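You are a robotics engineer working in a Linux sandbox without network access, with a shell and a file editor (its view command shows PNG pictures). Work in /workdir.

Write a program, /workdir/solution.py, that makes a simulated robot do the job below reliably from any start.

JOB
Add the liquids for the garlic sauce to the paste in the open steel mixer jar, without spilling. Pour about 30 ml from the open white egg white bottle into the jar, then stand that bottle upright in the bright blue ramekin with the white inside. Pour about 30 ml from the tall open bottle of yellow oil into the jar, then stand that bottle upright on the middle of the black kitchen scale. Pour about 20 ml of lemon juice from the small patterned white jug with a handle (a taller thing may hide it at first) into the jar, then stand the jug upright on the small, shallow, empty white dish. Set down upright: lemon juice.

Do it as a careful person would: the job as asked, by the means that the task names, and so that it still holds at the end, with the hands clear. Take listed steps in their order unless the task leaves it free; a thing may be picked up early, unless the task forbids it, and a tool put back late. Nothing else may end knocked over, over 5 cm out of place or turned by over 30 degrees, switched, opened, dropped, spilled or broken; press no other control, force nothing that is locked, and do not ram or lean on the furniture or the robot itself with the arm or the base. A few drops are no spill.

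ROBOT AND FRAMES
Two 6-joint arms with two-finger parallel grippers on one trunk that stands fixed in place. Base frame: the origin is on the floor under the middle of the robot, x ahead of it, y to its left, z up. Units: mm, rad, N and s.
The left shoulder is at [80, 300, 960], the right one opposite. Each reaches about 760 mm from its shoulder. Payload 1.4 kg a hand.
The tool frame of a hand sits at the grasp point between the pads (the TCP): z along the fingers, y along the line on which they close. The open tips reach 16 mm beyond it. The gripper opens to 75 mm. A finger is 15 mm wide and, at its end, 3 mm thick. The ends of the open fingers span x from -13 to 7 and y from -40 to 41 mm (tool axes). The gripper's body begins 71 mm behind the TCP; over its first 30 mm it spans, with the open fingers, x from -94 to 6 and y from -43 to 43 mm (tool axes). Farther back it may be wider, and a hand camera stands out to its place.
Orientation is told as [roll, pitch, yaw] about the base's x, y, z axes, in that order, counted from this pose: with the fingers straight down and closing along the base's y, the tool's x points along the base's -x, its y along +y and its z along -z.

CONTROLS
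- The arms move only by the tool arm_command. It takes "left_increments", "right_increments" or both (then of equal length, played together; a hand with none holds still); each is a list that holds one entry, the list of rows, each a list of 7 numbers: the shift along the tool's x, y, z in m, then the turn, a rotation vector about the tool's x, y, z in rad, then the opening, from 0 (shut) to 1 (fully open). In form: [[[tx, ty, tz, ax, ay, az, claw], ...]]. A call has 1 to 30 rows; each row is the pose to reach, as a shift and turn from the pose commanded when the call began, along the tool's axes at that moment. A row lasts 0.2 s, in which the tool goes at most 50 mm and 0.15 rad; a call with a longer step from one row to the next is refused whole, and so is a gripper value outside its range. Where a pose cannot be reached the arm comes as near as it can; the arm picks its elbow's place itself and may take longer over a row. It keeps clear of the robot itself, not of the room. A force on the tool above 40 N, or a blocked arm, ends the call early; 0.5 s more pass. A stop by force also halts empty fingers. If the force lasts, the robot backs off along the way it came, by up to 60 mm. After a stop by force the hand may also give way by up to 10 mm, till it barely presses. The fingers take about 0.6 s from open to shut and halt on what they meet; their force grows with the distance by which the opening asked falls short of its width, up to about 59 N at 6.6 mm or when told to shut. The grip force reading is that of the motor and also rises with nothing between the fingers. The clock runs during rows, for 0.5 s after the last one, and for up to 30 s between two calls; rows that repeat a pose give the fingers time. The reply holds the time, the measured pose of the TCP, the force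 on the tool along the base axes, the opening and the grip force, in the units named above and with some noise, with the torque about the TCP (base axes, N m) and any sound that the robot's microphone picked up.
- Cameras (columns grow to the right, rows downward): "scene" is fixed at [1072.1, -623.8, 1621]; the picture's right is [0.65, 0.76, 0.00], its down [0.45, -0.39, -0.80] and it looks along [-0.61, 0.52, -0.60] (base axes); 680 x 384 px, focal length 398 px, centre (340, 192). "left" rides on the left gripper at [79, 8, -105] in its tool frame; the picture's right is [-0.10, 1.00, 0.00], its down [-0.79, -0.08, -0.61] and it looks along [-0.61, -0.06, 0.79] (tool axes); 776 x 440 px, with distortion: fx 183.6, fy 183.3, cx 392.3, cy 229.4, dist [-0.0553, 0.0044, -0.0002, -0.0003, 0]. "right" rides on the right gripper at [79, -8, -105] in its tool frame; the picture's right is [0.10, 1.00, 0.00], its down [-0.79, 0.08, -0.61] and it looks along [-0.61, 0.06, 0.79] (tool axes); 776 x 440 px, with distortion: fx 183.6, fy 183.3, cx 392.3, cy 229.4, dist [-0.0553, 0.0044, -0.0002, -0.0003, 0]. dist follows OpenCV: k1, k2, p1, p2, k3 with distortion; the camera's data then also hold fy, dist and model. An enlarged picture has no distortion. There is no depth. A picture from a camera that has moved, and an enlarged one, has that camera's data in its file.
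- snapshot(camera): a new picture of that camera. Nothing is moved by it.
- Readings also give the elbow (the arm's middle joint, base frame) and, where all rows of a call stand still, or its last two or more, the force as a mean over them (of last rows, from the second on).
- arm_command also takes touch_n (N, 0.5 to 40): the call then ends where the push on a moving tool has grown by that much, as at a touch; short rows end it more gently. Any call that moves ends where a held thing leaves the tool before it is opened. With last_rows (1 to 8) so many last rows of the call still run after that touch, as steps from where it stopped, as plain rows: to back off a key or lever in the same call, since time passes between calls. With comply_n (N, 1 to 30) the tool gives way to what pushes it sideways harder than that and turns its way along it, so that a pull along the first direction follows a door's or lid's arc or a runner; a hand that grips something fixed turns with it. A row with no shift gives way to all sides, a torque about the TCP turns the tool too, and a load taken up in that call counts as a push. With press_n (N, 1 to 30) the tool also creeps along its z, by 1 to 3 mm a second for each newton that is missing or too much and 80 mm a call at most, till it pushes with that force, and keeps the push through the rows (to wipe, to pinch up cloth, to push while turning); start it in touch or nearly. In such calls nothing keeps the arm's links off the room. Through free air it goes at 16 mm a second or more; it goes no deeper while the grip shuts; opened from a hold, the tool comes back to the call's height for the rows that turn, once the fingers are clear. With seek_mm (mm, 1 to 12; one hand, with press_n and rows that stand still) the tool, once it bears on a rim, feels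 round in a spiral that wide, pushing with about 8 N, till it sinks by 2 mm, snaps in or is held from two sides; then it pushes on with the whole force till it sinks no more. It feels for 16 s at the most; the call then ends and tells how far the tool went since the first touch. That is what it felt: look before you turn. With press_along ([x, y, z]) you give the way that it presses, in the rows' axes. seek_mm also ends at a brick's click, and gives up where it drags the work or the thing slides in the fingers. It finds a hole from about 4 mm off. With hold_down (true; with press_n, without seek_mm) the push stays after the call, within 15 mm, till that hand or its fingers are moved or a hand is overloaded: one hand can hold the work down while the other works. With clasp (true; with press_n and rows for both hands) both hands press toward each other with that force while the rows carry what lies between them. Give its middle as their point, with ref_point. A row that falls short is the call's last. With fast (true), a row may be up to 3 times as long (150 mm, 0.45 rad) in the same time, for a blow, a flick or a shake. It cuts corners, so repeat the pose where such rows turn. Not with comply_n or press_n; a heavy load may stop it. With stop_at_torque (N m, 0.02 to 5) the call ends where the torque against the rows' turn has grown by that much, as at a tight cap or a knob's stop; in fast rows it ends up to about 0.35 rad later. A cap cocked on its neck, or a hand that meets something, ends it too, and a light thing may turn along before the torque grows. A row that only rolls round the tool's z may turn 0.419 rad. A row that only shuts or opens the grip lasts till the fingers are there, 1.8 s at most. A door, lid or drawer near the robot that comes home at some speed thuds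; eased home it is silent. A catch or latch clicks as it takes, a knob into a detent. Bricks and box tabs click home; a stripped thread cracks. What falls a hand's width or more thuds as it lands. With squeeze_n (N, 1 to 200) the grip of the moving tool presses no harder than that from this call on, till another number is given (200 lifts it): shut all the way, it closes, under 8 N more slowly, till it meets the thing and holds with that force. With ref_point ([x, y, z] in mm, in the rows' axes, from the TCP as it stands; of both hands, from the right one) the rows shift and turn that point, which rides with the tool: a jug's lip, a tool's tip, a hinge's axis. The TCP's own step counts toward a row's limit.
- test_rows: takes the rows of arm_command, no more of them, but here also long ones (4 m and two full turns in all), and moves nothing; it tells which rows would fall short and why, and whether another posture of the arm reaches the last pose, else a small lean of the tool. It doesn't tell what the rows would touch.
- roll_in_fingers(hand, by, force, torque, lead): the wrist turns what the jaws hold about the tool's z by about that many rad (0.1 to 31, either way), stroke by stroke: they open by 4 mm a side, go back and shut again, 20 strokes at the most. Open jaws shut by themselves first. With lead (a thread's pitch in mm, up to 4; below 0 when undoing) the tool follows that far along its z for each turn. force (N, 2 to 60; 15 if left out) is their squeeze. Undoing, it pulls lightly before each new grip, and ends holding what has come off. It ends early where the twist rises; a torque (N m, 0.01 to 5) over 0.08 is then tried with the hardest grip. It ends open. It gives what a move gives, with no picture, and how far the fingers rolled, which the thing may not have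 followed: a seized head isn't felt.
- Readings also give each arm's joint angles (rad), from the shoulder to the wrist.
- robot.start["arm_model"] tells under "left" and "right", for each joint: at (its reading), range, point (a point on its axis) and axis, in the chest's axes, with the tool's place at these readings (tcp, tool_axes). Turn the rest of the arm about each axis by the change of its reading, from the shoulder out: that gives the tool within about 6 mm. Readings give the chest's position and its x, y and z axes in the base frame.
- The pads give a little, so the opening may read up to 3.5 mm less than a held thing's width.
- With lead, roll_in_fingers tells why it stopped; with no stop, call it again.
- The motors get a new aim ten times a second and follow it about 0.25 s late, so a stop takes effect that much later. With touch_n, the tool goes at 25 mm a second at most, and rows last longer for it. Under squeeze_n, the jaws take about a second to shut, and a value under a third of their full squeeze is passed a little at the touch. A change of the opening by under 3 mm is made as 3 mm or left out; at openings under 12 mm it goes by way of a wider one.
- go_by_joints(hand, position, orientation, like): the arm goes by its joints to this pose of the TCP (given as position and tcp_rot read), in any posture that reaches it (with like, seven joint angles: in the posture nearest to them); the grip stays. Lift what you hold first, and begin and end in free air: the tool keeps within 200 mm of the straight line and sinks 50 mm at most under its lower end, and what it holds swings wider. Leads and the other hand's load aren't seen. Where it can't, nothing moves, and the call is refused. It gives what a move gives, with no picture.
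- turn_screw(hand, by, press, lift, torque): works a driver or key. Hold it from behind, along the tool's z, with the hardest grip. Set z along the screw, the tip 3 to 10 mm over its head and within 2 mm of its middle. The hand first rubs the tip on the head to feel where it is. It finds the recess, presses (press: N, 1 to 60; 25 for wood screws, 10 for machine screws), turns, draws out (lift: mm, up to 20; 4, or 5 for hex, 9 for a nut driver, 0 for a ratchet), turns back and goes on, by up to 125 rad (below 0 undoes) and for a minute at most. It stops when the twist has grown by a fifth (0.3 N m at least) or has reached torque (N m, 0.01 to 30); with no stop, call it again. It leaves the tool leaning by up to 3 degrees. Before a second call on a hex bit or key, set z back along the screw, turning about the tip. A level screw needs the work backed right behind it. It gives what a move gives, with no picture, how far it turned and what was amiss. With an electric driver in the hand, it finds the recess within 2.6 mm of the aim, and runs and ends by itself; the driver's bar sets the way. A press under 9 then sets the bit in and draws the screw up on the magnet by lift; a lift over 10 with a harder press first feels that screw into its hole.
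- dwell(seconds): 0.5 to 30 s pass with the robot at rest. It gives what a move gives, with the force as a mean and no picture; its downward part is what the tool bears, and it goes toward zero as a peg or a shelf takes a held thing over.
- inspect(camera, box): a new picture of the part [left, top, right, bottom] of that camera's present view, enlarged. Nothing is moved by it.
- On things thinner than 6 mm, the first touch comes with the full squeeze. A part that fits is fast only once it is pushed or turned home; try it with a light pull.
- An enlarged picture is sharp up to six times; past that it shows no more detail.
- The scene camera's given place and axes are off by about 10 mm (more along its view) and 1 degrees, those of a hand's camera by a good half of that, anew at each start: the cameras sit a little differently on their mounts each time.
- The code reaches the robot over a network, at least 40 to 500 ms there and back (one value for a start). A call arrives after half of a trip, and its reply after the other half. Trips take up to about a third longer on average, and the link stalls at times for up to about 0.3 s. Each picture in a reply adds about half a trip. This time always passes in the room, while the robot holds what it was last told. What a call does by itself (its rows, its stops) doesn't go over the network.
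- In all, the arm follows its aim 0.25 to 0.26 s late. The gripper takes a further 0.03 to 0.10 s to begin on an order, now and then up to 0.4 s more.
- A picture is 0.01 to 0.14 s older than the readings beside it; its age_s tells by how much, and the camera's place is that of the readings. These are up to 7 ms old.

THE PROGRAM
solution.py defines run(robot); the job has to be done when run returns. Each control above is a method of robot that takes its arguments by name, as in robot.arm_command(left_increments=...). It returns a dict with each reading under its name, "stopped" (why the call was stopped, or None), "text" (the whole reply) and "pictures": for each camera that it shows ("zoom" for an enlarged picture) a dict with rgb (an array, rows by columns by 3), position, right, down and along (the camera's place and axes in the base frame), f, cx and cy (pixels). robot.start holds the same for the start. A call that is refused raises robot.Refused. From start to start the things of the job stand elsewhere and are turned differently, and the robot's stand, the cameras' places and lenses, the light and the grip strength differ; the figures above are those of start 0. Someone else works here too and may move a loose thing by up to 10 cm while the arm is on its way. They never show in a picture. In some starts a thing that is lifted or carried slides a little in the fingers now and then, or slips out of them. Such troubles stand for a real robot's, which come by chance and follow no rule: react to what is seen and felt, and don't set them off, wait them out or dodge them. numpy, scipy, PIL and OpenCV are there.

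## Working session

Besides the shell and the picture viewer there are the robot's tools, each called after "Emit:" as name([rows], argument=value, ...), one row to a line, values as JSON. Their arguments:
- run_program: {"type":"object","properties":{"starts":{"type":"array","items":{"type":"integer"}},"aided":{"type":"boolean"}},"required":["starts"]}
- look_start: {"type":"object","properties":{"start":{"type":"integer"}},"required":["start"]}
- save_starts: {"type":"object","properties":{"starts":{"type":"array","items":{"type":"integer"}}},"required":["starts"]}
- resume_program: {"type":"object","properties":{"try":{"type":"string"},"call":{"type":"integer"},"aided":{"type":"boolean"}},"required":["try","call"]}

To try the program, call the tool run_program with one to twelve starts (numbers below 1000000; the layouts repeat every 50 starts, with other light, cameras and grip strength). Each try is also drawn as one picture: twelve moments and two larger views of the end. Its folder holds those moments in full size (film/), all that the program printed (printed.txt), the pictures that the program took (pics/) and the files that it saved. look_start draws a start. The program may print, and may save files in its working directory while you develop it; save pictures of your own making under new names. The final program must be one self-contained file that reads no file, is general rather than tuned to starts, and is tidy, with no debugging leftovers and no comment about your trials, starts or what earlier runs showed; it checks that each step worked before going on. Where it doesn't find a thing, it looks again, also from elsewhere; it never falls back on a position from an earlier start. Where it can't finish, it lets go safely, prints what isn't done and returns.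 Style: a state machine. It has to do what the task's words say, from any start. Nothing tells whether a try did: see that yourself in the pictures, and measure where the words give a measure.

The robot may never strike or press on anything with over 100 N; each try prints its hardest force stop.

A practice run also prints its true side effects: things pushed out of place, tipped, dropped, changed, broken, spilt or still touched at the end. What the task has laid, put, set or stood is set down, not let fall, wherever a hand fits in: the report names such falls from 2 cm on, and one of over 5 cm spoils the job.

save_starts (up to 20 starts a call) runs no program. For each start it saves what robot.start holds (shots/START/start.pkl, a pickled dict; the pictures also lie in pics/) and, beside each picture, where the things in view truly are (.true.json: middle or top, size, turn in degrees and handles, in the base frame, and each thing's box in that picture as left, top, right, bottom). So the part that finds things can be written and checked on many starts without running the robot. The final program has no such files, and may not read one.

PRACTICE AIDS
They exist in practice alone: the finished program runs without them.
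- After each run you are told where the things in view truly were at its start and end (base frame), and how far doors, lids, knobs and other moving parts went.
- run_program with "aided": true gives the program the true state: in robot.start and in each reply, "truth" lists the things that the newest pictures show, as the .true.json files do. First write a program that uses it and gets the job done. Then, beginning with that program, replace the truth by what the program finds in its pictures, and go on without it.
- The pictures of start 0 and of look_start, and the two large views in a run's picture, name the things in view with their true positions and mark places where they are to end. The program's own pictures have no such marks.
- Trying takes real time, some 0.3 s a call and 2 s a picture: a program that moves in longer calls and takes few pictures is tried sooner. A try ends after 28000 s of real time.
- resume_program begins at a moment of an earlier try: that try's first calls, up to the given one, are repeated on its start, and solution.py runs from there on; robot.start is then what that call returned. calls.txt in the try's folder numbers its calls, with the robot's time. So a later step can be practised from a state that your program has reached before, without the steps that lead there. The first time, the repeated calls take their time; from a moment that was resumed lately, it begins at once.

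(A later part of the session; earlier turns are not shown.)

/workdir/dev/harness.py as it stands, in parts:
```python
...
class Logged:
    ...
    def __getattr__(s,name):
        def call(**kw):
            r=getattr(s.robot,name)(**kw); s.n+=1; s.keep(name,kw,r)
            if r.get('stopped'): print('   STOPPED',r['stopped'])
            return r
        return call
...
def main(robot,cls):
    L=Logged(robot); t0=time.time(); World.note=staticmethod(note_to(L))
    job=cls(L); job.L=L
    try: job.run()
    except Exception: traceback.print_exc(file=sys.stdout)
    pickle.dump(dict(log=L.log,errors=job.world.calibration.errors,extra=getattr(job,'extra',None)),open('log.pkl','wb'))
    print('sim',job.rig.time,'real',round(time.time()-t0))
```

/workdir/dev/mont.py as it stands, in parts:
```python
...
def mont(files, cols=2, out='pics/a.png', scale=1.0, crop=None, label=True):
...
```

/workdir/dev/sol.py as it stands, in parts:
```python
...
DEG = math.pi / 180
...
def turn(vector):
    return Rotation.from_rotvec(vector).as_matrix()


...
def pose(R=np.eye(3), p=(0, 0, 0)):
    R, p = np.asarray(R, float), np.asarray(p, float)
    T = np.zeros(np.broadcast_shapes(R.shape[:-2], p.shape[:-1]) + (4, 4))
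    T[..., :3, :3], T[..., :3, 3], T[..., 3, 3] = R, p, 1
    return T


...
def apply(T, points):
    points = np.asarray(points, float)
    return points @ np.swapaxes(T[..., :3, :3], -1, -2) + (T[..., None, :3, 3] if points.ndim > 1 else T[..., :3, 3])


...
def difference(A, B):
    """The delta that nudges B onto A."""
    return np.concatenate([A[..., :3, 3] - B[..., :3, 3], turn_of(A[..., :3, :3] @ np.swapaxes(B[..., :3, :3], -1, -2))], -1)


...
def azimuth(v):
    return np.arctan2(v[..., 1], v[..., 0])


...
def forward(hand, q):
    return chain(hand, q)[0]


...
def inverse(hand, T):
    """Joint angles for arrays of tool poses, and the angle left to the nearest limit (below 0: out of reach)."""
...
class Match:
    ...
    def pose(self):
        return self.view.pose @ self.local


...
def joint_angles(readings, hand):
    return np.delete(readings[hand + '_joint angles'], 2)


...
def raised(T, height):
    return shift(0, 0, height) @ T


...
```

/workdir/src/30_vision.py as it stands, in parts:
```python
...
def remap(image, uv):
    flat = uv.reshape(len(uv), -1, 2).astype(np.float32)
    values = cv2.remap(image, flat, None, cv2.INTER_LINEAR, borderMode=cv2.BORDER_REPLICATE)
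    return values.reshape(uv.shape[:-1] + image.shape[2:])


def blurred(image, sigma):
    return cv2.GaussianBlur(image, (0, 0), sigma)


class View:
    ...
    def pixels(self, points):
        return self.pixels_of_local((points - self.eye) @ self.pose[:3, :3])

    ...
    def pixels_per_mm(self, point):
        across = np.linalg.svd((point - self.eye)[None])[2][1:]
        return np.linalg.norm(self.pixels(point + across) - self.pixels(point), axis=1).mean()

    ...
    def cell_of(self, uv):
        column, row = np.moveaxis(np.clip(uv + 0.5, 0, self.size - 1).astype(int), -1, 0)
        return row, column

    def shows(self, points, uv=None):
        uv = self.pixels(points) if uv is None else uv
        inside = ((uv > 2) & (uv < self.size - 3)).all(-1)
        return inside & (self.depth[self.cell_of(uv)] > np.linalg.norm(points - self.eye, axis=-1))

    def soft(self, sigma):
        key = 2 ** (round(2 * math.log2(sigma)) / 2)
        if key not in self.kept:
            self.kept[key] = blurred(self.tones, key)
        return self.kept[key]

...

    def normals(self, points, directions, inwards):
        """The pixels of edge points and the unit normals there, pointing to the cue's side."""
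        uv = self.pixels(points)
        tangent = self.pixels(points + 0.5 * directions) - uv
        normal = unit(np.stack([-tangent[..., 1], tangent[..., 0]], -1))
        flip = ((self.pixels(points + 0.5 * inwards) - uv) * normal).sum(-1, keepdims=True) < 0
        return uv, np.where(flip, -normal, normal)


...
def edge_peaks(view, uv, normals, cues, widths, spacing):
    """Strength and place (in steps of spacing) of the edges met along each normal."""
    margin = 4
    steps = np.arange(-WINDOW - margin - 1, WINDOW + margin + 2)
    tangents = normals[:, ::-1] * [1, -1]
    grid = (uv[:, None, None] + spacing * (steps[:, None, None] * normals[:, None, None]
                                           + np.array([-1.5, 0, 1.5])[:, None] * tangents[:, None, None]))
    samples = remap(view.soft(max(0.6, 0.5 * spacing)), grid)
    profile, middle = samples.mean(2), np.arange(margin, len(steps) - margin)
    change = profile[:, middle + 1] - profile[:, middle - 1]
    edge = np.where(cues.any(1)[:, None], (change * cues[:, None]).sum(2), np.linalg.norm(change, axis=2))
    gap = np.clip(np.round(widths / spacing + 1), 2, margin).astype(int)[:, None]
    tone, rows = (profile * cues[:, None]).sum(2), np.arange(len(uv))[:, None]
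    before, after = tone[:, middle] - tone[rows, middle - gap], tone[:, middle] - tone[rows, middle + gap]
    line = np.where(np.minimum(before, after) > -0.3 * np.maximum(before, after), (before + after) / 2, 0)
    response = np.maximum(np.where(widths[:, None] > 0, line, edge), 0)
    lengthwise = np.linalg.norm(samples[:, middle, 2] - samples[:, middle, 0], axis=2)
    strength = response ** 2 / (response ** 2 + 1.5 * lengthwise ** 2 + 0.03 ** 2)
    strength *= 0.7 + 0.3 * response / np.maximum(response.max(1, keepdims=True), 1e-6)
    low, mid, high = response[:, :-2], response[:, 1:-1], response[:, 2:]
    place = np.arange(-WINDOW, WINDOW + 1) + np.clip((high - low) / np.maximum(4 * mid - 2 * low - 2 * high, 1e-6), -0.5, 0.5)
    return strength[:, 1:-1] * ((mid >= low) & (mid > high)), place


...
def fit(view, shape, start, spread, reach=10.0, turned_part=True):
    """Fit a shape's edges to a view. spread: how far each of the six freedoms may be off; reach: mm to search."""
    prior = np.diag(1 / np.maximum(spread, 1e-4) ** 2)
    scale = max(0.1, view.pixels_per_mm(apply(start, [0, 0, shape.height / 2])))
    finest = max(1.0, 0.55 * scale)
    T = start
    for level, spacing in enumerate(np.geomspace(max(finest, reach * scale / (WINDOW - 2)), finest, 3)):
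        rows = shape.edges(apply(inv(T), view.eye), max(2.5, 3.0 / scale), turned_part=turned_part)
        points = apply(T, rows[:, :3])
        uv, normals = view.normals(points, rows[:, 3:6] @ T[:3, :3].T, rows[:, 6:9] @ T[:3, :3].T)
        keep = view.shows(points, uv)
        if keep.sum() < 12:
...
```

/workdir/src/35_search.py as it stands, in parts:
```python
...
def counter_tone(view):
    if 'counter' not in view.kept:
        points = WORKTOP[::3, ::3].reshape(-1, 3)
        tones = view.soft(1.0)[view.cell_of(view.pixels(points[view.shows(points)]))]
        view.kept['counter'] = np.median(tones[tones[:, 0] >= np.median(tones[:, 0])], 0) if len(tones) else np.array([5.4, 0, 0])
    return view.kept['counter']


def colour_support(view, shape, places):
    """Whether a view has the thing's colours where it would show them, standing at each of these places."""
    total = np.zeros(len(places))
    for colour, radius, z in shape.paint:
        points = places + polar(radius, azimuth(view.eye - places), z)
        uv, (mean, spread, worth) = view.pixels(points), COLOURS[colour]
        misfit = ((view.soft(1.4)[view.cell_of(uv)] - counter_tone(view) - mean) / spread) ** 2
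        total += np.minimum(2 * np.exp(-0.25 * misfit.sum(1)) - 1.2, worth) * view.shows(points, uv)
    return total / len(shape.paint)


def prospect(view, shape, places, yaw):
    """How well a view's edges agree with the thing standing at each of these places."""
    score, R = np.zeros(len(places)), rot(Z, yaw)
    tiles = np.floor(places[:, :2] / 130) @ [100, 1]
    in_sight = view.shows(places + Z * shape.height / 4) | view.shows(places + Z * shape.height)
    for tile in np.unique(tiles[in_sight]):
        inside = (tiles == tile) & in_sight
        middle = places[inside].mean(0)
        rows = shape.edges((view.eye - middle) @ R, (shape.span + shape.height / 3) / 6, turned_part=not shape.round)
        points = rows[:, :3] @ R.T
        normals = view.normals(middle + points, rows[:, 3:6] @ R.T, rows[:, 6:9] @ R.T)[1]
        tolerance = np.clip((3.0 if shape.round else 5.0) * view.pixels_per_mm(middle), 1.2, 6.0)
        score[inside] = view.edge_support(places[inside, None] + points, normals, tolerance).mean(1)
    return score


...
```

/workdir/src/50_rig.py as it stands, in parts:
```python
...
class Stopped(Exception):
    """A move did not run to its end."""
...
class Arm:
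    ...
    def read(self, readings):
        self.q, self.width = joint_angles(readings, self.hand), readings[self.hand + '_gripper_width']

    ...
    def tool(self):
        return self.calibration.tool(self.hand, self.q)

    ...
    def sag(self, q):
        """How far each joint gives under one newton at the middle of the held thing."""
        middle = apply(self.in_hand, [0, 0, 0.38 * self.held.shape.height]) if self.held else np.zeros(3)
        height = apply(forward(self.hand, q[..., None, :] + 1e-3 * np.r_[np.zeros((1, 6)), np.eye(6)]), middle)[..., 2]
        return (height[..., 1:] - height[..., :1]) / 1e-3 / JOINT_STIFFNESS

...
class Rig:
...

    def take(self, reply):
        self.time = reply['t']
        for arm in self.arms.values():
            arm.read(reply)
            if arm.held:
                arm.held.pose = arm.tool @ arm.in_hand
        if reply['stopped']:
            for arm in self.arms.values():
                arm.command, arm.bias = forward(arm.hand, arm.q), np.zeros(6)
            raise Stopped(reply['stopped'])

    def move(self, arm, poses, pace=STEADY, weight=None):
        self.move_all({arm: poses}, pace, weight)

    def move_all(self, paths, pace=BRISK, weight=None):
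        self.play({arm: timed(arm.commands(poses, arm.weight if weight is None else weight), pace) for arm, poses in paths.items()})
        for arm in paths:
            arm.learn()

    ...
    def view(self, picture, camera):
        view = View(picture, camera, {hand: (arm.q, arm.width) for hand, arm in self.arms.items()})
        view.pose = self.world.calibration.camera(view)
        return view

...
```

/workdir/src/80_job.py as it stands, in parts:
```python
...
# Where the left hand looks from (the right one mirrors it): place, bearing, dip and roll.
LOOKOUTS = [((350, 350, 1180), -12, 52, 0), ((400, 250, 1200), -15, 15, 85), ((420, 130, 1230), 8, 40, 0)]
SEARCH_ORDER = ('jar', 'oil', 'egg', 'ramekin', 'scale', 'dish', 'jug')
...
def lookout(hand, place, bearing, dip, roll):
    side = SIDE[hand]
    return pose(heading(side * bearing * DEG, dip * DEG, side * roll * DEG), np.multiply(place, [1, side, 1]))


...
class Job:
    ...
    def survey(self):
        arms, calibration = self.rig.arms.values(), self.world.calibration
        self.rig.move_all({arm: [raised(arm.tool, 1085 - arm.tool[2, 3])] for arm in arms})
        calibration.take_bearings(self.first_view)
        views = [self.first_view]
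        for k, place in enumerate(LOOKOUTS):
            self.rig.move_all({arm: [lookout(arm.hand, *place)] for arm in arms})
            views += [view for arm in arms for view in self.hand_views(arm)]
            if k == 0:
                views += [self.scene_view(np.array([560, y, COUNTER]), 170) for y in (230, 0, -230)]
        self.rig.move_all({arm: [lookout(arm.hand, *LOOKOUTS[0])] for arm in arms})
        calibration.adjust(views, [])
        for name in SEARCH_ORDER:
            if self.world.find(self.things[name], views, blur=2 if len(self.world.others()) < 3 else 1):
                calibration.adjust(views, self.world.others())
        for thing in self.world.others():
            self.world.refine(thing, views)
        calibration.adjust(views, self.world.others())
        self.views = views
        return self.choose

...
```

Emit:
run_program(starts=[0,9,13,22], aided=true)

```text
start 0: the program did not end by itself; ended at 17 s after 20 calls; force stops 0; side effects: none; picture: runs/016_start0/film.png
truly, at the start (base frame, mm): egg white bottle middle [506.0, 76.0, 969.0], turned -94.0 degrees; steel mixer jar middle [654.0, -20.0, 986.0], turned -180.0 degrees; ramekin middle [509.0, 238.0, 923.0], turned 171.0 degrees; oil bottle middle [620.0, -162.0, 1009.0], turned 151.0 degrees; kitchen scale pan top [598.0, -350.0, 918.0], turned -90.0 degrees; lemon juice jug middle [730.0, -225.0, 940.0], turned -90.0 degrees; dip dish middle [494.0, -175.0, 913.0], turned -171.0 degrees; kitchen scale tare button middle [494.0, -405.0, 919.0], slid to -0.0 (shut 0.0, open 2.0); kitchen scale middle [580.0, -350.0, 909.0], turned -90.0 degrees; egg white bottle cap middle [550.0, 350.0, 908.0], turned -90.0 degrees; lid clip middle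 [510.0, 591.0, 918.0], turned to 0.0 degrees (shut 0.0, open 95.0); top drawer middle [689.0, -58.0, 779.0], slid to 0.0 (shut 0.0, open 475.0); lid clip middle [636.0, 534.0, 918.0], turned to 0.0 degrees (shut 0.0, open 95.0); salt pot middle [750.0, -515.0, 920.0], turned -90.0 degrees; domed lid middle [590.0, 600.0, 950.0], turned -90.0 degrees; small feed cap middle [590.0, 600.0, 1004.0], turned -90.0 degrees
truly, at the end (base frame, mm): egg white bottle middle [506.0, 76.0, 969.0], turned -94.0 degrees; steel mixer jar middle [654.0, -20.0, 986.0], turned -180.0 degrees; ramekin middle [509.0, 238.0, 923.0], turned 171.0 degrees; oil bottle middle [620.0, -162.0, 1009.0], turned 151.0 degrees; kitchen scale pan top [598.0, -350.0, 918.0], turned -90.0 degrees; lemon juice jug middle [730.0, -225.0, 940.0], turned -90.0 degrees; dip dish middle [494.0, -175.0, 913.0], turned -171.0 degrees; kitchen scale tare button middle [494.0, -405.0, 919.0], slid to -0.0 (shut 0.0, open 2.0); egg white bottle cap middle [550.0, 350.0, 908.0], turned -90.0 degrees; kitchen scale middle [580.0, -350.0, 909.0], turned -90.0 degrees; lid clip middle [510.0, 591.0, 918.0], turned to 0.0 degrees (shut 0.0, open 95.0); small feed cap middle [590.0, 600.0, 1004.0], turned -90.0 degrees; domed lid middle [590.0, 600.0, 950.0], turned -90.0 degrees; lid clip middle [636.0, 534.0, 918.0], turned to 0.0 degrees (shut 0.0, open 95.0)
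truly, parts that move: kitchen scale tare button slides from 0 (shut) to 2 (open) mm: -0 at the start, -0 to -0 on the way, -0 at the end; lid clip turns from 0 (shut) to 95 (open) degrees: 0 at the start, 0 to 0 on the way, 0 at the end; top drawer slides from 0 (shut) to 475 (open) mm: 0 at the start, 0 to 0 on the way, 0 at the end; lid clip turns from 0 (shut) to 95 (open) degrees: 0 at the start, 0 to 0 on the way, 0 at the end; speed dial turns from 0 (shut) to 120 (open) degrees: 0 at the start, 0 to 0 on the way, 0 at the end; overload reset button slides from 0 (shut) to 3 (open) mm: -0 at the start, -0 to -0 on the way, -0 at the end
  0 STATE survey 0.00
 20 find jar 3.23 [0.63 0.41 0.50 0.74 0.71 0.62 0.65 0.53 0.66 0.72 0.63 0.51 0.51 0.71 0.62]

start 9: the program ran to its end; ended at 130 s after 72 calls; force stops 0; side effects: oil bottle is still touched; picture: runs/016_start9/film.png
truly, at the start (base frame, mm): egg white bottle middle [390.0, 174.0, 969.0], turned -60.0 degrees; steel mixer jar middle [459.0, 19.0, 986.0], turned -175.0 degrees; ramekin middle [530.0, 264.0, 923.0], turned 166.0 degrees; oil bottle middle [527.0, -132.0, 1009.0], turned -89.0 degrees; kitchen scale pan top [498.0, -350.0, 918.0], turned -90.0 degrees; lemon juice jug middle [643.0, -205.0, 940.0], turned -97.0 degrees; dip dish middle [397.0, -173.0, 913.0], turned 44.0 degrees; kitchen scale tare button middle [394.0, -405.0, 919.0], slid to -0.0 (shut 0.0, open 2.0); egg white bottle cap middle [450.0, 350.0, 908.0], turned -90.0 degrees; kitchen scale middle [480.0, -350.0, 909.0], turned -90.0 degrees; lid clip middle [410.0, 591.0, 918.0], turned to 0.0 degrees (shut 0.0, open 95.0); lid clip middle [536.0, 534.0, 918.0], turned to 0.0 degrees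 (shut 0.0, open 95.0); domed lid middle [490.0, 600.0, 950.0], turned -90.0 degrees; small feed cap middle [490.0, 600.0, 1004.0], turned -90.0 degrees; top drawer middle [589.0, -58.0, 779.0], slid to 0.0 (shut 0.0, open 475.0); salt pot middle [650.0, -515.0, 920.0], turned -90.0 degrees
truly, at the end (base frame, mm): egg white bottle middle [555.0, 263.0, 977.0], turned -46.0 degrees; steel mixer jar middle [459.0, 19.0, 986.0], turned -175.0 degrees; ramekin middle [545.0, 263.0, 923.0], turned 163.0 degrees; oil bottle middle [541.0, -353.0, 1056.0], turned -143.0 degrees; kitchen scale pan top [498.0, -350.0, 918.0], turned -90.0 degrees; lemon juice jug middle [643.0, -205.0, 940.0], turned -97.0 degrees; dip dish middle [397.0, -173.0, 913.0], turned 44.0 degrees; kitchen scale middle [480.0, -350.0, 909.0], turned -90.0 degrees; kitchen scale tare button middle [394.0, -405.0, 919.0], slid to -0.0 (shut 0.0, open 2.0); salt pot middle [650.0, -515.0, 920.0], turned -90.0 degrees; floral mug middle [811.0, -305.0, 940.0], turned -70.0 degrees; oil bottle cap middle [770.0, -520.0, 908.0], turned -90.0 degrees; clean floral bowl middle [680.0, -640.0, 928.0], turned -90.0 degrees; yellow egg separator middle [670.0, -662.0, 944.0], turned -115.0 degrees; wire drying rack middle [892.0, -268.0, 949.0], turned -120.0 degrees; floral mug middle [887.0, -228.0, 940.0], turned 160.0 degrees
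truly, parts that move: kitchen scale tare button slides from 0 (shut) to 2 (open) mm: -0 at the start, -0 to -0 on the way, -0 at the end; lid clip turns from 0 (shut) to 95 (open) degrees: 0 at the start, 0 to 0 on the way, 0 at the end; lid clip turns from 0 (shut) to 95 (open) degrees: 0 at the start, 0 to 0 on the way, 0 at the end; top drawer slides from 0 (shut) to 475 (open) mm: 0 at the start, 0 to 0 on the way, 0 at the end; speed dial turns from 0 (shut) to 120 (open) degrees: 0 at the start, 0 to 0 on the way, 0 at the end; drive coupler turns from 0 (shut) to 360 (open) degrees: -0 at the start, -0 to -0 on the way, -0 at the end; overload reset button slides from 0 (shut) to 3 (open) mm: -0 at the start, -0 to -0 on the way, -0 at the end; lid clip turns from 0 (shut) to 95 (open) degrees: 0 at the start, 0 to 0 on the way, 0 at the end
[-0.4  2.6] oil[0.8 0.1] jug[ 0.3 -2.3]-0d jar[0. 0.]1d ramekin[1.1 1.3] dish[-1.2 -1.1] scale[-1.5 -2.5]0d missing []
    left [ -0.9   0.3   0.8  -5.5  -2.   -2.2 -17.1   1.    7.6  -1.1   4.1   0.5   0.2  -0.7   0.5]
    right [-0.3  0.6  1.1 -0.   0.6 -7.3  4.2  8.2  6.9 -9.9  1.2 12.3 -0.3 -0.2 -1. ]
    scene [17.  -8.4 -3.  -0.3 -0.8 -0. ]
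 20 STATE choose 18.70
 20 STATE approach 18.70
 20 grip 27.00 [-19.8  31. ]
 22 sight egg 0.58 0.70 [-1.3 -2.4  0.7  0.2  0.2 -0. ]
 22 STATE reach_in 50.80
 27 sight egg 0.54 0.83 [-3.5  0.8  0.8  0.2  0.3 -0. ]
 28 STATE close 61.00
 31 held 0.63 0.75 [-0.6  0.6 -0.   0.4  0.8  0. ] 0.10 54.30
 31 STATE carry_to_jar 64.90
 31 pour 19.65 -123.26 0 0
 34 held 0.68 0.75 [ 0.   0.4 -0.1  0.3  0.  -0. ] 0.10 54.30
 34 sight jar 0.59 0.64 [-2.3 -4.5  3.6  0.2  0.1  1.3]
 34 STATE pour 70.40
 36 watched 0.39 0.76 [-2.2 -2.2  4.7  1.  -0.9  0. ]
 37 STATE carry_to_goal 76.10
 39 held 0.58 0.75 [ 0.2 -0.4  0.1 -0.2 -0.1 -0. ] 0.10 54.30
 39 sight ramekin 0.41 0.41 [-4.9  1.3  0.2 -0.3  0.1  0. ]
 39 STATE set_down 79.20
 46 over [-0.5  0.9  7.6  0.  -0.2  0.2]
 47 at [ 2.7 -0.1  3.4 -0.  -0.3 -0.1]
 48 down [ 22.8  -2.4   0.1  -1.4 -10.7   0.1] [-0.  -2.7 -5.3 18.8  0.1 -0.7]
 48 STATE release 92.70
 51 sight egg 0.25 0.87 [ 2.5  3.1 -6.5 -0.2  0.1 -0. ]
   vs truth: shift [7.5 0.4] egg[-27.3   4.8] oil[2.3 1.2] jug[ 1.8 -1.2]-0d jar[-0.8 -3.4]2d ramekin[-17.3   4.8] dish[0.3 0. ] scale[ 0.  -1.4]0d missing []
 52 STATE choose 96.40
 52 STATE approach 96.40
 52 grip 24.07 [47.6 25. ]
 54 sight oil 0.46 0.80 [-4.1  2.2  3.1 -1.1 -0.5  0. ]
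 54 STATE reach_in 99.80
 58 sight oil 0.53 0.74 [-4.  -1.2 -0.8 -0.6  0.4  0. ]
 61 STATE close 109.20
 64 held 0.55 0.71 [-0.5 -1.5 -0.4 -0.5 -0.4  0. ] 0.10 59.40
 64 STATE carry_to_jar 113.50
 64 pour 19.65 126.97 0 0
 67 held 0.52 0.70 [ 0.7 -1.6 -0.2 -1.1 -0.4 -0. ] 0.10 59.40
 67 sight jar 0.67 0.24 [-0.7  9.5  1.4  0.9  0.4 -0.9]
 67 STATE pour 119.80
 69 watched 0.33 0.55 [-6.7 -5.9  0.  -0.4  1.6  0. ]
 70 STATE carry_to_goal 126.10
 72 held 0.50 0.65 [ 0.9  0.8  0.1  0.  -0.6  0. ] 0.10 59.40
 72 sight scale 0.36 0.16 [-1.2 -1.  -2.1 -0.   0.1 -1.1]
Traceback (most recent call last):
  File "/workdir/dev/harness.py", line 34, in main
    try: job.run()
         ~~~~~~~^^
  File "/workdir/dev/sol.py", line 1242, in run
    state = state()
  File "/workdir/dev/sol.py", line 1369, in carry_to_goal
    raise Failed('goal not there')
sol.Failed: goal not there
sim 129.8 real 394

start 13: the program ran to its end; ended at 100 s after 52 calls; force stops 1, the hardest at 40 N; side effects: egg white bottle/cap is still touched; picture: runs/016_start13/film.png
truly, at the start (base frame, mm): egg white bottle middle [571.0, 164.0, 969.0], turned 155.0 degrees; steel mixer jar middle [607.0, -2.0, 986.0], turned -3.0 degrees; ramekin middle [655.0, 343.0, 923.0], turned 94.0 degrees; oil bottle middle [622.0, -179.0, 1009.0], turned 140.0 degrees; kitchen scale pan top [598.0, -350.0, 918.0], turned -90.0 degrees; lemon juice jug middle [730.0, -225.0, 940.0], turned -90.0 degrees; dip dish middle [502.0, -169.0, 913.0], turned 96.0 degrees; egg white bottle cap middle [550.0, 350.0, 908.0], turned -90.0 degrees; kitchen scale middle [580.0, -350.0, 909.0], turned -90.0 degrees; lid clip middle [510.0, 591.0, 918.0], turned to 0.0 degrees (shut 0.0, open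 95.0); lid clip middle [636.0, 534.0, 918.0], turned to 0.0 degrees (shut 0.0, open 95.0); domed lid middle [590.0, 600.0, 950.0], turned -90.0 degrees; small feed cap middle [590.0, 600.0, 1004.0], turned -90.0 degrees; top drawer middle [689.0, -58.0, 779.0], slid to 0.0 (shut 0.0, open 475.0); salt pot middle [750.0, -515.0, 920.0], turned -90.0 degrees; speed dial middle [762.0, 103.0, 970.0], turned to 0.0 degrees (shut 0.0, open 120.0)
truly, at the end (base frame, mm): egg white bottle middle [677.0, 347.0, 977.0], turned 169.0 degrees; steel mixer jar middle [607.0, -2.0, 986.0], turned -3.0 degrees; ramekin middle [667.0, 345.0, 923.0], turned 90.0 degrees; oil bottle middle [622.0, -179.0, 1009.0], turned 140.0 degrees; kitchen scale pan top [598.0, -350.0, 918.0], turned -90.0 degrees; lemon juice jug middle [730.0, -225.0, 940.0], turned -90.0 degrees; dip dish middle [502.0, -169.0, 913.0], turned 96.0 degrees; egg white bottle cap middle [564.0, 352.0, 908.0], turned -89.0 degrees; lid clip middle [636.0, 534.0, 918.0], turned to 0.0 degrees (shut 0.0, open 95.0); mixer grinder middle [850.0, 150.0, 998.0], turned -90.0 degrees; brown kitchen towel middle [886.0, 186.0, 966.0], its own corners [[1042.0, 72.0, 903.0], [740.0, 302.0, 903.0], [759.0, 128.0, 1031.0], [846.0, 44.0, 1002.0]], 40% lying open; speed dial middle [762.0, 103.0, 970.0], turned to 0.0 degrees (shut 0.0, open 120.0); drive coupler middle [850.0, 150.0, 1075.0], turned to -0.0 degrees (shut 0.0, open 360.0); domed lid middle [590.0, 600.0, 950.0], turned -90.0 degrees; overload reset button middle [795.0, 89.0, 1032.0], slid to -0.0 (shut 0.0, open 3.0); lid clip middle [510.0, 591.0, 918.0], turned to 0.0 degrees (shut 0.0, open 95.0)
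truly, parts that move: lid clip turns from 0 (shut) to 95 (open) degrees: 0 at the start, 0 to 0 on the way, 0 at the end; lid clip turns from 0 (shut) to 95 (open) degrees: 0 at the start, 0 to 0 on the way, 0 at the end; top drawer slides from 0 (shut) to 475 (open) mm: 0 at the start, 0 to 0 on the way, 0 at the end; speed dial turns from 0 (shut) to 120 (open) degrees: 0 at the start, 0 to 0 on the way, 0 at the end; lid clip turns from 0 (shut) to 95 (open) degrees: 0 at the start, 0 to 0 on the way, 0 at the end; kitchen scale tare button slides from 0 (shut) to 2 (open) mm: -0 at the start, -0 to -0 on the way, -0 at the end; overload reset button slides from 0 (shut) to 3 (open) mm: -0 at the start, -0 to -0 on the way, -0 at the end; drive coupler turns from 0 (shut) to 360 (open) degrees: -0 at the start, -0 to -0 on the way, -0 at the end
4  7.  -4.   1.4  5.3  0.1 -0.9 -0.4]
    scene [10.2  8.3 14.1 -0.4  0.9  0.5]
 20 STATE choose 19.20
 20 STATE approach 19.20
 20 grip 27.00 [-14.5  31. ]
 22 sight egg 0.55 0.82 [-5.5 -0.  -2.5  0.2  0.1 -0. ]
 22 STATE reach_in 52.20
 27 sight egg 0.55 0.88 [-0.4  1.8  1.4  0.3  0.4 -0. ]
 30 STATE close 63.20
 33 held 0.63 0.77 [-0.6  0.   1.1  0.6  0.2  0. ] 0.10 53.90
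 33 STATE carry_to_jar 67.30
 33 pour 19.30 -119.03 0 0
 36 held 0.57 0.77 [-0.9 -0.2 -0.2 -0.3  0.8  0. ] 0.10 53.90
 36 sight jar 0.67 0.57 [ 0.4 -6.4  1.6 -0.1 -0.2  0. ]
 36 STATE pour 72.70
 38 watched 0.50 0.27 [ 2.   0.6  3.5 -0.7  0.2 -0. ]
 39 STATE carry_to_goal 78.60
 41 held 0.62 0.80 [-0.6  1.3 -1.2  1.1 -0.5  0. ] 0.10 53.60
 41 sight ramekin 0.50 0.58 [-8.1  5.2 -3.6 -0.1  0.2 -0. ]
 41 STATE set_down 82.30
 48 over [ 0.7 -1.1  6.3  0.  -0.5  0.2]
 49 at [ 0.5  1.8  5.7 -0.1 -0.4  0.2]
 50 down [ 24.3   0.2   1.7   1.4 -12.4  -0.5] [-0.2 -1.3 -7.2 20.8  0.1  0.4]
 50 STATE release 96.50
   STOPPED stopped in row 5 (left hand): the force on the tool passed its limit at 40 N (the readings are from after the stop); the commanded pose is now the measured one
Traceback (most recent call last):
  File "/workdir/dev/harness.py", line 34, in main
    try: job.run()
         ~~~~~~~^^
  File "/workdir/dev/sol.py", line 1242, in run
    state = state()
  File "solution.py", line 16, in release
    n=super().release(); self.rig.picture('scene'); compare(self,self.L); return n
  File "/workdir/dev/sol.py", line 1392, in release
    rig.move(arm, [drawn_back(arm.tool, 70)], STEADY)
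    ~~~~~~~~^^^^^^^^^^^^^^^^^^^^^^^^^^^^^^^^^^^^^^^^^
  File "/workdir/dev/sol.py", line 949, in move
    self.move_all({arm: poses}, pace, weight)
    ~~~~~~~~~~~~~^^^^^^^^^^^^^^^^^^^^^^^^^^^^
  File "/workdir/dev/sol.py", line 952, in move_all
    self.play({arm: timed(arm.commands(poses, arm.weight if weight is None else weight), pace) for arm, poses in paths.items()})
    ~~~~~~~~~^^^^^^^^^^^^^^^^^^^^^^^^^^^^^^^^^^^^^^^^^^^^^^^^^^^^^^^^^^^^^^^^^^^^^^^^^^^^^^^^^^^^^^^^^^^^^^^^^^^^^^^^^^^^^^^^^^^
  File "/workdir/dev/sol.py", line 935, in play
    self.take(self.robot.arm_command(**call))
    ~~~~~~~~~^^^^^^^^^^^^^^^^^^^^^^^^^^^^^^^^
  File "/workdir/dev/sol.py", line 946, in take
    raise Stopped(reply['stopped'])
sol.Stopped: stopped in row 5 (left hand): the force on the tool passed its limit at 40 N (the readings are from after the stop); the commanded pose is now the measured one
sim 99.6 real 327

start 22: the program ran to its end; ended at 111 s after 54 calls; force stops 0; side effects: oil bottle is still touched; dip bowl is still touched; picture: runs/016_start22/film.png
truly, at the start (base frame, mm): egg white bottle middle [590.0, 248.0, 969.0], turned -148.0 degrees; steel mixer jar middle [554.0, 80.0, 986.0], turned -180.0 degrees; ramekin middle [441.0, 302.0, 923.0], turned 105.0 degrees; oil bottle middle [506.0, -92.0, 1009.0], turned 76.0 degrees; kitchen scale pan top [498.0, -250.0, 918.0], turned -90.0 degrees; lemon juice jug middle [630.0, -92.0, 940.0], turned 164.0 degrees; dip dish middle [410.0, -40.0, 913.0], turned -90.0 degrees; kitchen scale middle [480.0, -250.0, 909.0], turned -90.0 degrees; egg white bottle cap middle [450.0, 450.0, 908.0], turned -90.0 degrees; salt pot middle [650.0, -415.0, 920.0], turned -90.0 degrees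; speed dial middle [662.0, 203.0, 970.0], turned to 0.0 degrees (shut 0.0, open 120.0); top drawer middle [589.0, 42.0, 779.0], slid to 0.0 (shut 0.0, open 475.0); lid clip middle [410.0, 691.0, 918.0], turned to 0.0 degrees (shut 0.0, open 95.0); lid clip middle [536.0, 634.0, 918.0], turned to 0.0 degrees (shut 0.0, open 95.0); domed lid middle [490.0, 700.0, 950.0], turned -90.0 degrees; clean floral bowl middle [680.0, -540.0, 928.0], turned -90.0 degrees
truly, at the end (base frame, mm): egg white bottle middle [448.0, 298.0, 977.0], turned -162.0 degrees; steel mixer jar middle [554.0, 80.0, 986.0], turned -180.0 degrees; ramekin middle [445.0, 289.0, 923.0], turned 102.0 degrees; oil bottle middle [519.0, -80.0, 1011.0], turned 76.0 degrees; kitchen scale pan top [498.0, -250.0, 918.0], turned -90.0 degrees; lemon juice jug middle [630.0, -92.0, 940.0], turned 164.0 degrees; dip dish middle [410.0, -40.0, 913.0], turned -90.0 degrees; egg white bottle cap middle [450.0, 450.0, 908.0], turned -90.0 degrees; kitchen scale middle [480.0, -250.0, 909.0], turned -90.0 degrees; speed dial middle [662.0, 203.0, 970.0], turned to 0.0 degrees (shut 0.0, open 120.0); top drawer middle [589.0, 42.0, 779.0], slid to 0.0 (shut 0.0, open 475.0); mixer grinder middle [750.0, 250.0, 998.0], turned -90.0 degrees; lid clip middle [536.0, 634.0, 918.0], turned to 0.0 degrees (shut 0.0, open 95.0); drive coupler middle [750.0, 250.0, 1075.0], turned to -0.0 degrees (shut 0.0, open 360.0); floral mug middle [811.0, -205.0, 940.0], turned -70.0 degrees; brown kitchen towel middle [786.0, 286.0, 966.0], its own corners [[942.0, 172.0, 903.0], [640.0, 402.0, 903.0], [659.0, 228.0, 1031.0], [746.0, 144.0, 1002.0]], 40% lying open
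truly, parts that move: speed dial turns from 0 (shut) to 120 (open) degrees: 0 at the start, 0 to 0 on the way, 0 at the end; top drawer slides from 0 (shut) to 475 (open) mm: 0 at the start, 0 to 0 on the way, 0 at the end; lid clip turns from 0 (shut) to 95 (open) degrees: 0 at the start, 0 to 0 on the way, 0 at the end; lid clip turns from 0 (shut) to 95 (open) degrees: 0 at the start, 0 to 0 on the way, 0 at the end; drive coupler turns from 0 (shut) to 360 (open) degrees: -0 at the start, -0 to -0 on the way, -0 at the end; kitchen scale tare button slides from 0 (shut) to 2 (open) mm: -0 at the start, -0 to -0 on the way, -0 at the end; overload reset button slides from 0 (shut) to 3 (open) mm: -0 at the start, -0 to -0 on the way, -0 at the end; lid clip turns from 0 (shut) to 95 (open) degrees: 0 at the start, 0 to 0 on the way, 0 at the end
 0.47 0.55 0.59 0.62 0.68 0.63 0.72 0.59 0.59 0.63 0.59 0.64 0.52]
 20 find oil 2.59 [0.50 0.45 0.63 0.51 0.59 0.54 0.60 0.52 0.64 0.48 0.56 0.53 0.60]
 20 find egg 2.18 [0.46 0.43 0.55 0.31 0.25 0.66 0.64 0.51 0.63 0.46 0.62 0.44 0.49]
 20 find ramekin 2.96 [0.77 0.55 0.65 0.53 0.60 0.76 0.69 0.64 0.41 0.70 0.61]
 20 find scale 4.96 [0.83 0.69 0.79 0.82 0.88 0.82 0.80 0.89 0.83 0.92 0.97 0.94]
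 20 find dish 3.36 [0.29 0.74 0.84 0.70 0.75 0.37 0.62 0.62 0.68 0.77 0.96 0.97 0.96]
 20 find jug 2.87 [0.45 0.51 0.61 0.58 0.62 0.63 0.46 0.58 0.58 0.66 0.60 0.68]
   vs truth: shift [ 7.6 -0.8] egg[-0.6  0. ] oil[ 0.1 -0.3] jug[0.5 0.7]1d jar[0. 0.]-0d ramekin[-0.5  0.4] dish[ 0.  -0.2] scale[-0.5 -1.9]0d missing []
    left [ 0.7  0.2  1.1 -0.1  3.4 -1.8  5.1 -6.1  5.8  7.4  3.8 -5.3  0.1 -0.3  0.4]
    right [-1.1  0.8  0.5  0.3 -3.3 -0.1  5.1 -4.7  6.5  2.8 -1.3 -0.9  0.5 -0.4 -0.1]
    scene [-0.8 -7.8 -1.9  0.5 -0.2 -1.4]
 20 STATE choose 23.50
 20 STATE approach 23.50
 20 grip 24.00 [-5.6 46. ]
 22 sight egg 0.60 0.71 [-1.9  0.7  0.1  0.2 -0.3  0. ]
 22 STATE reach_in 56.30
 26 sight egg 0.60 0.41 [-4.1  0.1  0.8 -0.2 -0.1  0. ]
 29 STATE close 67.50
 32 held 0.62 0.40 [-1.4  0.8  1.9  0.1 -0.5  0. ] 0.10 54.60
 32 STATE carry_to_jar 71.80
 32 pour 18.18 -113.10 15 0
 35 held 0.58 0.40 [-0.2 -0.1 -1.1  0.9  1.5  0. ] 0.10 54.60
 35 sight jar 0.52 0.50 [ 2.  -6.  -1.5 -0.1 -0.   1.1]
 35 STATE pour 78.30
 37 watched 0.43 0.49 [-1.5 -2.7  4.5  1.  -0.6 -0. ]
 38 STATE carry_to_goal 85.00
 40 held 0.68 0.40 [ 1.   0.2  0.7  0.2 -1.7  0. ] 0.10 54.60
 40 sight ramekin 0.51 0.38 [-0.6  3.3 -0.5  0.6 -0.1 -0. ]
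 40 STATE set_down 87.40
 46 over [-0.1 -0.7  6.   0.  -0.  -0.3]
 47 at [ 3.1  0.7  4.4  0.1 -1.   0.4]
 48 down [ 32.5   2.4   1.4   1.1 -12.1  -0.1] [-0.1 -0.1 -6.6 18.8 -0.4  0.5]
 48 STATE release 100.90
 51 sight egg 0.27 0.33 [-6.2 -2.8 -6.3  0.1 -0.1 -0. ]
   vs truth: shift [ 7.6 -0.9] egg[-8.1  7.9] oil[ 0.1 -0.1] jug[0.5 0.8]1d jar[ 2.  -5.8]1d ramekin[-5.1 16.9] dish[0. 0.] scale[-0.5 -1.8]0d missing []
 52 STATE choose 105.00
 52 STATE approach 105.00
 52 grip 26.53 [10.5 18. ]
 54 sight oil 0.23 0.61 [-3.4  5.5  4.3 -0.4 -0.2 -0. ]
Traceback (most recent call last):
  File "/workdir/dev/harness.py", line 34, in main
    try: job.run()
         ~~~~~~~^^
  File "/workdir/dev/sol.py", line 1242, in run
    state = state()
  File "/workdir/dev/sol.py", line 1325, in approach
    raise Failed('not there')
sol.Failed: not there
sim 110.4 real 342
```

```bash
cd /workdir; ls runs/016_start0; tail -3 runs/016_start0/calls.txt | cut -c1-300; cat > dev/t_log.py <<'E'
from util import *
import sys
L=pickle.load(open(sys.argv[1]+'/log.pkl','rb'))['log']; h=sys.argv[2]
cmd=forward(h,joint_angles(L[0]['r'],h))
for n,e in enumerate(L):
    k=h+'_increments'
    if k in e['kw']:
        r=np.array(e['kw'][k][0]); cmd=cmd@pose(turn(r[-1,3:6]),r[-1,:3]*1000); q=joint_angles(e['r'],h)
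        print(n,len(r),round(r[-1,6],2),e['r']['t'],(inverse(h,cmd)[0]-q)/DEG,difference(cmd,forward(h,q))/[1,1,1,DEG,DEG,DEG],e['r'][h+'_ft_force'])
E
python3 dev/t_log.py runs/016_start9 left | head -32
```

```text
calls.txt
film
film.png
pics
printed.txt
solution.py
18 14.7 s snapshot
19 15.0 s inspect
20 17.3 s arm_command
1 8 1.0 1.6 [ -0.11   4.36 -18.11  14.16   0.     0.11] [-0.02  0.4  55.53  0.    0.42  0.23] [-4.0, 0.2, -3.0]
2 8 1.0 3.9 [ -0.07  12.83 -31.26  17.53  -0.18  -0.22] [ 1.72  0.46 59.61  0.24 -0.94 -0.2 ] [-0.8, -1.1, -3.5]
10 16 1.0 9.8 [  0.16   6.41 -17.26  10.63  -0.02  -0.37] [ 1.1  -1.37 53.59  0.28 -0.31 -0.27] [0.3, -0.6, 3.2]
15 17 1.0 15.0 [ -0.2   14.71 -35.67  21.75  -0.17   0.35] [ 0.65  0.32 52.29  0.08  0.69  0.32] [0.0, -0.4, 1.8]
20 8 1.0 18.7 [ -0.2   18.2  -41.78  24.01  -0.36  -0.28] [-0.74 -0.05 56.3  -0.24  0.3  -0.22] [0.6, -1.2, 0.8]
21 7 1.0 50.8 [  0.14   3.58 -15.18  11.6    0.36   0.34] [ 0.75 -0.32 54.41 -0.07  0.01  0.35] [1.2, -0.1, 1.6]
23 12 1.0 54.1 [  0.11  -0.56 -12.05  12.46   0.39   0.48] [-0.31  0.27 54.7  -0.21 -0.1   0.48] [2.1, -0.6, 2.2]
24 5 1.0 55.7 [ -0.    -0.   -12.69  13.19   0.13   0.56] [-0.91  0.3  54.29 -0.19  0.58  0.44] [1.2, -1.0, -0.3]
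25 1 1.0 56.5 [ -0.23   0.54 -13.74  12.74  -0.22   0.24] [ 3.97 -1.01 60.49 -0.46 -0.31  0.19] [-3.2, 0.8, -2.3]
26 10 1.0 59.1 [ -0.2   -2.86 -11.22  13.46   0.12  -0.05] [ 4.37  0.24 59.12 -0.11 -0.62  0.27] [-5.0, 1.8, -1.0]
28 5 1.0 61.0 [  0.09  -3.61 -10.5   14.54  -0.21   0.63] [-3.68 -0.4  54.34 -0.45  0.62  0.11] [3.2, -0.5, 0.2]
29 4 0.0 62.6 [  0.09  -3.38 -10.79  14.54  -0.16   0.35] [-2.35 -0.48 55.02 -0.22  0.47 -0.01] [2.6, -0.5, -0.4]
30 8 0.0 64.9 [  0.04  -0.92 -13.92  10.69   0.04   0.2 ] [ 9.91 -3.93 75.91 -1.57 -3.85  0.11] [0.8, -0.2, -5.1]
33 8 0.0 70.4 [ -0.08   6.48 -20.99  11.43  -0.83  -0.34] [ 5.49 -3.67 70.41 -1.33 -2.92 -0.77] [-3.4, 1.6, -6.8]
35 10 0.0 73.3 [  0.27   7.94 -26.57  14.35   0.83  -0.87] [ 7.53 -3.76 75.65 -1.12 -4.2  -0.08] [-8.7, 4.4, -8.8]
37 10 0.0 76.1 [ -0.31   6.93 -22.84  12.38  -0.88   0.54] [ 2.36 -1.71 70.59 -2.05 -2.78 -0.11] [2.6, -1.4, 0.3]
38 12 0.0 79.2 [ -0.21   0.41 -14.17   9.41   0.34   0.21] [12.3   1.76 73.47 -0.33 -4.35  0.61] [-0.5, 0.7, -2.1]
40 6 0.0 81.5 [ -0.16  -1.88 -12.21   9.58  -0.04  -0.31] [ 7.71  0.87 77.15 -0.11 -4.5  -0.05] [4.5, -0.3, -0.2]
41 3 0.0 82.7 [  0.01  -1.6  -12.54  10.51   0.11   0.06] [ 5.75 -0.29 74.27 -0.28 -3.62  0.12] [7.2, -0.4, -1.0]
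42 1 0.0 83.6 [  0.01  -0.76 -13.62  10.66  -0.     0.27] [ 9.63 -1.12 75.11 -0.54 -3.69  0.13] [-0.8, 1.0, -3.2]
43 8 0.0 85.8 [ -0.24  -2.57 -10.31   9.08  -0.14  -0.44] [11.42  1.09 69.4   0.   -3.8  -0.11] [0.9, -0.4, -0.5]
44 3 0.0 87.0 [ -0.19  -3.9  -10.49  10.68   0.49  -0.45] [ 7.34  2.79 76.22  0.36 -3.74  0.36] [5.0, -0.3, 1.7]
45 1 0.0 87.9 [ -0.07  -3.47 -11.59  10.95   0.03   0.09] [ 9.57 -0.15 79.85 -0.39 -4.1   0.15] [2.3, 0.4, -3.7]
46 1 0.0 88.7 [ -0.04  -2.6  -11.83  10.22   0.39   0.25] [13.43  0.22 77.16 -0.33 -4.22  0.5 ] [-2.8, -0.5, -2.5]
47 3 0.0 90.0 [  0.13  -2.79 -10.22   9.89  -0.07   0.22] [ 9.61 -2.29 67.5  -0.48 -3.1  -0.07] [-7.4, 0.4, -0.3]
48 10 0.0 92.7 [ 0.1  -2.46 -4.89 18.4   0.37 -0.37] [-26.91   2.68  -4.59   1.39  10.98   0.04] [-2.6, 1.2, 10.1]
49 4 1.0 94.3 [ 0.1  -3.9  -5.35 17.88  0.37  0.26] [-23.21   1.9   12.67   0.65   8.6    0.35] [0.2, 0.1, 4.6]
50 7 1.0 96.4 [-0.04 -6.87 -4.48 21.    0.08 -0.07] [-26.34   2.66   8.36   0.86   9.61   0.08] [7.4, -0.5, 4.8]
65 12 1.0 116.8 [  0.3   11.93 -27.5   15.91   0.48   0.43] [ 1.48 -1.53 56.98  0.19  0.26  0.34] [-0.6, 1.8, -4.4]
```

```bash
cd /workdir; free -m; cat /sys/fs/cgroup/memory.max /sys/fs/cgroup/memory.peak /sys/fs/cgroup/memory.events 2>/dev/null; cat runs/016_start0/printed.txt; grep -rh -i "reach\|near as" runs/00*/printed.txt runs/01*/printed.txt | cut -c1-400 | sort | uniq | head; nproc; python3 -c "
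import cv2; print(cv2.getNumThreads())"
```

```text
               total        used        free      shared  buff/cache   available
Mem:            3984         360        3517          13         324        3624
Swap:              0           0           0
  0 STATE survey 0.00
 20 find jar 3.23 [0.63 0.41 0.50 0.74 0.71 0.62 0.65 0.53 0.66 0.72 0.63 0.51 0.51 0.71 0.62]
 22 STATE reach_in 50.80
 22 STATE reach_in 52.20
 22 STATE reach_in 56.30
 54 STATE reach_in 99.80
dict_keys(['stopped', 'text', 't', 'left_position', 'left_tcp_rot', 'left_ft_force', 'left_torque', 'left_gripper_width', 'left_finger_force', 'left_joint angles', 'left_elbow', 'right_position', 'right_tcp_rot', 'right_ft_force', 'right_torque', 'right_gripper_width', 'right_finger_force', 'right_joint angles', 'right_elbow', 'right hand out of reach, approached as far as the arm can', "right joi
right hand out of reach, approached as far as the arm can: row 7 (row 7: joint 4 at its end (1 is at the shoulder); short by 30.0 mm and 0.0 rad)
2
2
```

```bash
cd /workdir; python3 - <<'E'
p='src/30_vision.py'; s=open(p).read()
old=s[s.index("    def soft(self"):s.index("    def normals(")]
s=s.replace(old,'''    def sample(self, uv, sigma):
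        """The tones at these pixels, smoothed."""
        flat, margin = uv.reshape(-1, 2), 3 * sigma + 2
        low = np.clip(flat.min(0) - margin, 0, self.size - 2).astype(int)
        high = np.clip(flat.max(0) + margin, low + 2, self.size).astype(int)
        return remap(blurred(self.tones[low[1]:high[1], low[0]:high[0]], sigma), uv - low)

    def edge_map(self, tolerance, stride):
        """How clearly an edge of each of eight directions passes each pixel, over what clutter would give, in percent."""
        soft = blurred(self.tones, max(0.7, tolerance / 3)) * np.float32([1, 1.3, 1.3])
        gx, gy = (cv2.Sobel(soft, -1, dx, 1 - dx, scale=0.125) for dx in (1, 0))
        xx, yy, xy = (np.einsum('ijk,ijk->ij', a, b) for a, b in ((gx, gx), (gy, gy), (gx, gy)))
        size, angle = np.sqrt(np.hypot(xx - yy, 2 * xy)), np.arctan2(2 * xy, xx - yy) / 2
        grid = np.dstack(np.meshgrid(*(np.arange(n, dtype=np.float32) for n in self.size)))
        step = np.dstack([np.cos(angle), np.sin(angle)])
        crest = (size >= remap(size, grid + step)) & (size > remap(size, grid - step))
        strength = crest * size ** 2 / (size ** 2 + np.float32(0.014) ** 2)
        layers = []
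        for k in range(8):
            layer = strength * np.exp(5 * (np.cos(2 * angle - np.float32(k * math.pi / 4)) - 1))
            near = np.minimum(blurred(layer, tolerance) * (2.5 * tolerance), 1)
            layers.append((near - 0.7 * cv2.blur(near, (int(9 * tolerance),) * 2))[::stride, ::stride])
        return (100 * np.dstack(layers) - 8).astype(np.int8)

    def edge_support(self, points, normals, tolerance):
        grade = int(np.clip(round(math.log(tolerance / 1.3, 1.7)), 0, 3))
        stride = max(grade, 1)
        if grade not in self.kept:
            self.kept[grade] = self.edge_map(1.3 * 1.7 ** grade, stride)
        uv, layer = self.pixels(points), np.round(azimuth(normals) * 8 / math.pi).astype(int) % 8
        row, column = self.cell_of(uv + (stride - 1) / 2)
        return self.kept[grade][row // stride, column // stride, layer] * self.shows(points, uv) / 100

''')
s=s.replace("samples = remap(view.soft(max(0.6, 0.5 * spacing)), grid)","samples = view.sample(grid, max(0.6, 0.5 * spacing))")
open(p,'w').write(s)
p='src/35_search.py'; s=open(p).read()
s=s.replace('''        tones = view.soft(1.0)[view.cell_of(view.pixels(points[view.shows(points)]))]
''','''        tones = view.sample(view.pixels(points), 1.0)[view.shows(points)]
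''')
s=s.replace("(view.soft(1.4)[view.cell_of(uv)] - counter_tone(view) - mean)","(view.sample(uv, 1.4) - counter_tone(view) - mean)")
s=s.replace("tolerance = np.clip((3.0 if shape.round else 5.0) * view.pixels_per_mm(middle), 1.2, 6.0)","tolerance = (3.0 if shape.round else 5.0) * view.pixels_per_mm(middle)")
open(p,'w').write(s)
p='src/30_vision.py'; s=open(p).read()
s=s.replace("        return np.linalg.norm(self.pixels(point + across) - self.pixels(point), axis=1).mean()","        return max(0.1, np.linalg.norm(self.pixels(point + across) - self.pixels(point), axis=1).mean())")
s=s.replace("scale = max(0.1, view.pixels_per_mm(apply(start, [0, 0, shape.height / 2])))","scale = view.pixels_per_mm(apply(start, [0, 0, shape.height / 2]))")
open(p,'w').write(s)

p='src/50_rig.py'; s=open(p).read()
old=s[s.index("    def take(self"):s.index("    def move(self")]
s=s.replace(old,'''    def take(self, reply):
        self.time = reply['t']
        for arm in self.arms.values():
            arm.read(reply)
            if arm.held:
                arm.held.pose = arm.tool @ arm.in_hand
        short = [arm for arm in self.arms.values() if arm.hand + ' hand out of reach' in reply['text']]
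        for arm in short:
            arm.command = forward(arm.hand, arm.q + arm.weight * arm.sag(arm.q))
        if reply['stopped']:
            for arm in moved:
                arm.command = forward(arm.hand, arm.q)
            raise Stopped(reply['stopped'])

''').replace("def take(self, reply):","def take(self, reply, moved):").replace("self.take(self.robot.arm_command(**call))","self.take(self.robot.arm_command(**call), rows)")
open(p,'w').write(s)
p='src/80_job.py'; s=open(p).read()
s=s.replace("self.rig.move_all({arm: [raised(arm.tool, 1085 - arm.tool[2, 3])] for arm in arms})","self.rig.move_all({arm: [raised(arm.tool, max(0, 990 - arm.tool[2, 3])), lookout(arm.hand, *RISEN)] for arm in arms})")
s=s.replace("LOOKOUTS = [","RISEN = (320, 310, 1090), 0, 68, 0\nLOOKOUTS = [")
s=s.replace("        self.views = views\n","        self.first_view.kept.clear()\n")
open(p,'w').write(s)
p='dev/harness.py'; s=open(p).read()
s=s.replace("            if r.get('stopped'): print('   STOPPED',r['stopped'])\n","            if r.get('stopped'): print(s.n,'   STOPPED',r['stopped'])\n            for k in r:\n                if 'out of reach' in k or 'short' in k: print(s.n,'   ',k,r[k])\n")
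s=s.replace("    L=Logged(robot); t0","    out=sys.stdout; sys.stdout=open('notes.txt','w',1); L=Logged(robot); t0")
s=s.replace("except Exception: traceback.print_exc(file=sys.stdout)","except Exception as e: traceback.print_exc(file=sys.stdout); print('ERROR',repr(e)[:200],file=out)")
s=s.replace("print('sim',job.rig.time,'real',round(time.time()-t0))","import resource; print('sim',job.rig.time,'real',round(time.time()-t0),'MB',resource.getrusage(0).ru_maxrss//1024,file=out); sys.stdout=out")
open(p,'w').write(s)
E
python3 dev/build.py; /usr/bin/time -v python3 dev/t_search.py 0 19 2>&1 | grep -E "True|False|shift|Maximum res|Elapsed|User" | cut -c1-150
python3 - <<'E'
import sys; sys.path.insert(0,'/workdir/dev')
from util import *
import glob
fs=sorted(glob.glob('runs/016_start9/pics/*.png')); print([f.split('/')[-1][:-4] for f in fs])
ims=[cv2.imread(f)[::-1,::-1].copy() for f in fs[3:7]+fs[10:18]]
mont(ims,3,scale=0.66)
E
```

```text
['000_left', '000_right', '000_scene', '003_left', '004_zoom', '005_right', '006_zoom', '008_zoom', '009_zoom', '010_zoom', '012_left', '013_zoom', '014_right', '016_zoom', '018_left', '019_zoom', '021_right', '022_zoom', '026_left', '032_left', '037_left', '041_left', '044_right', '048_left', '062_left', '063_scene', '065_right', '070_right', '077_right', '081_right', '084_left', '088_right']
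```

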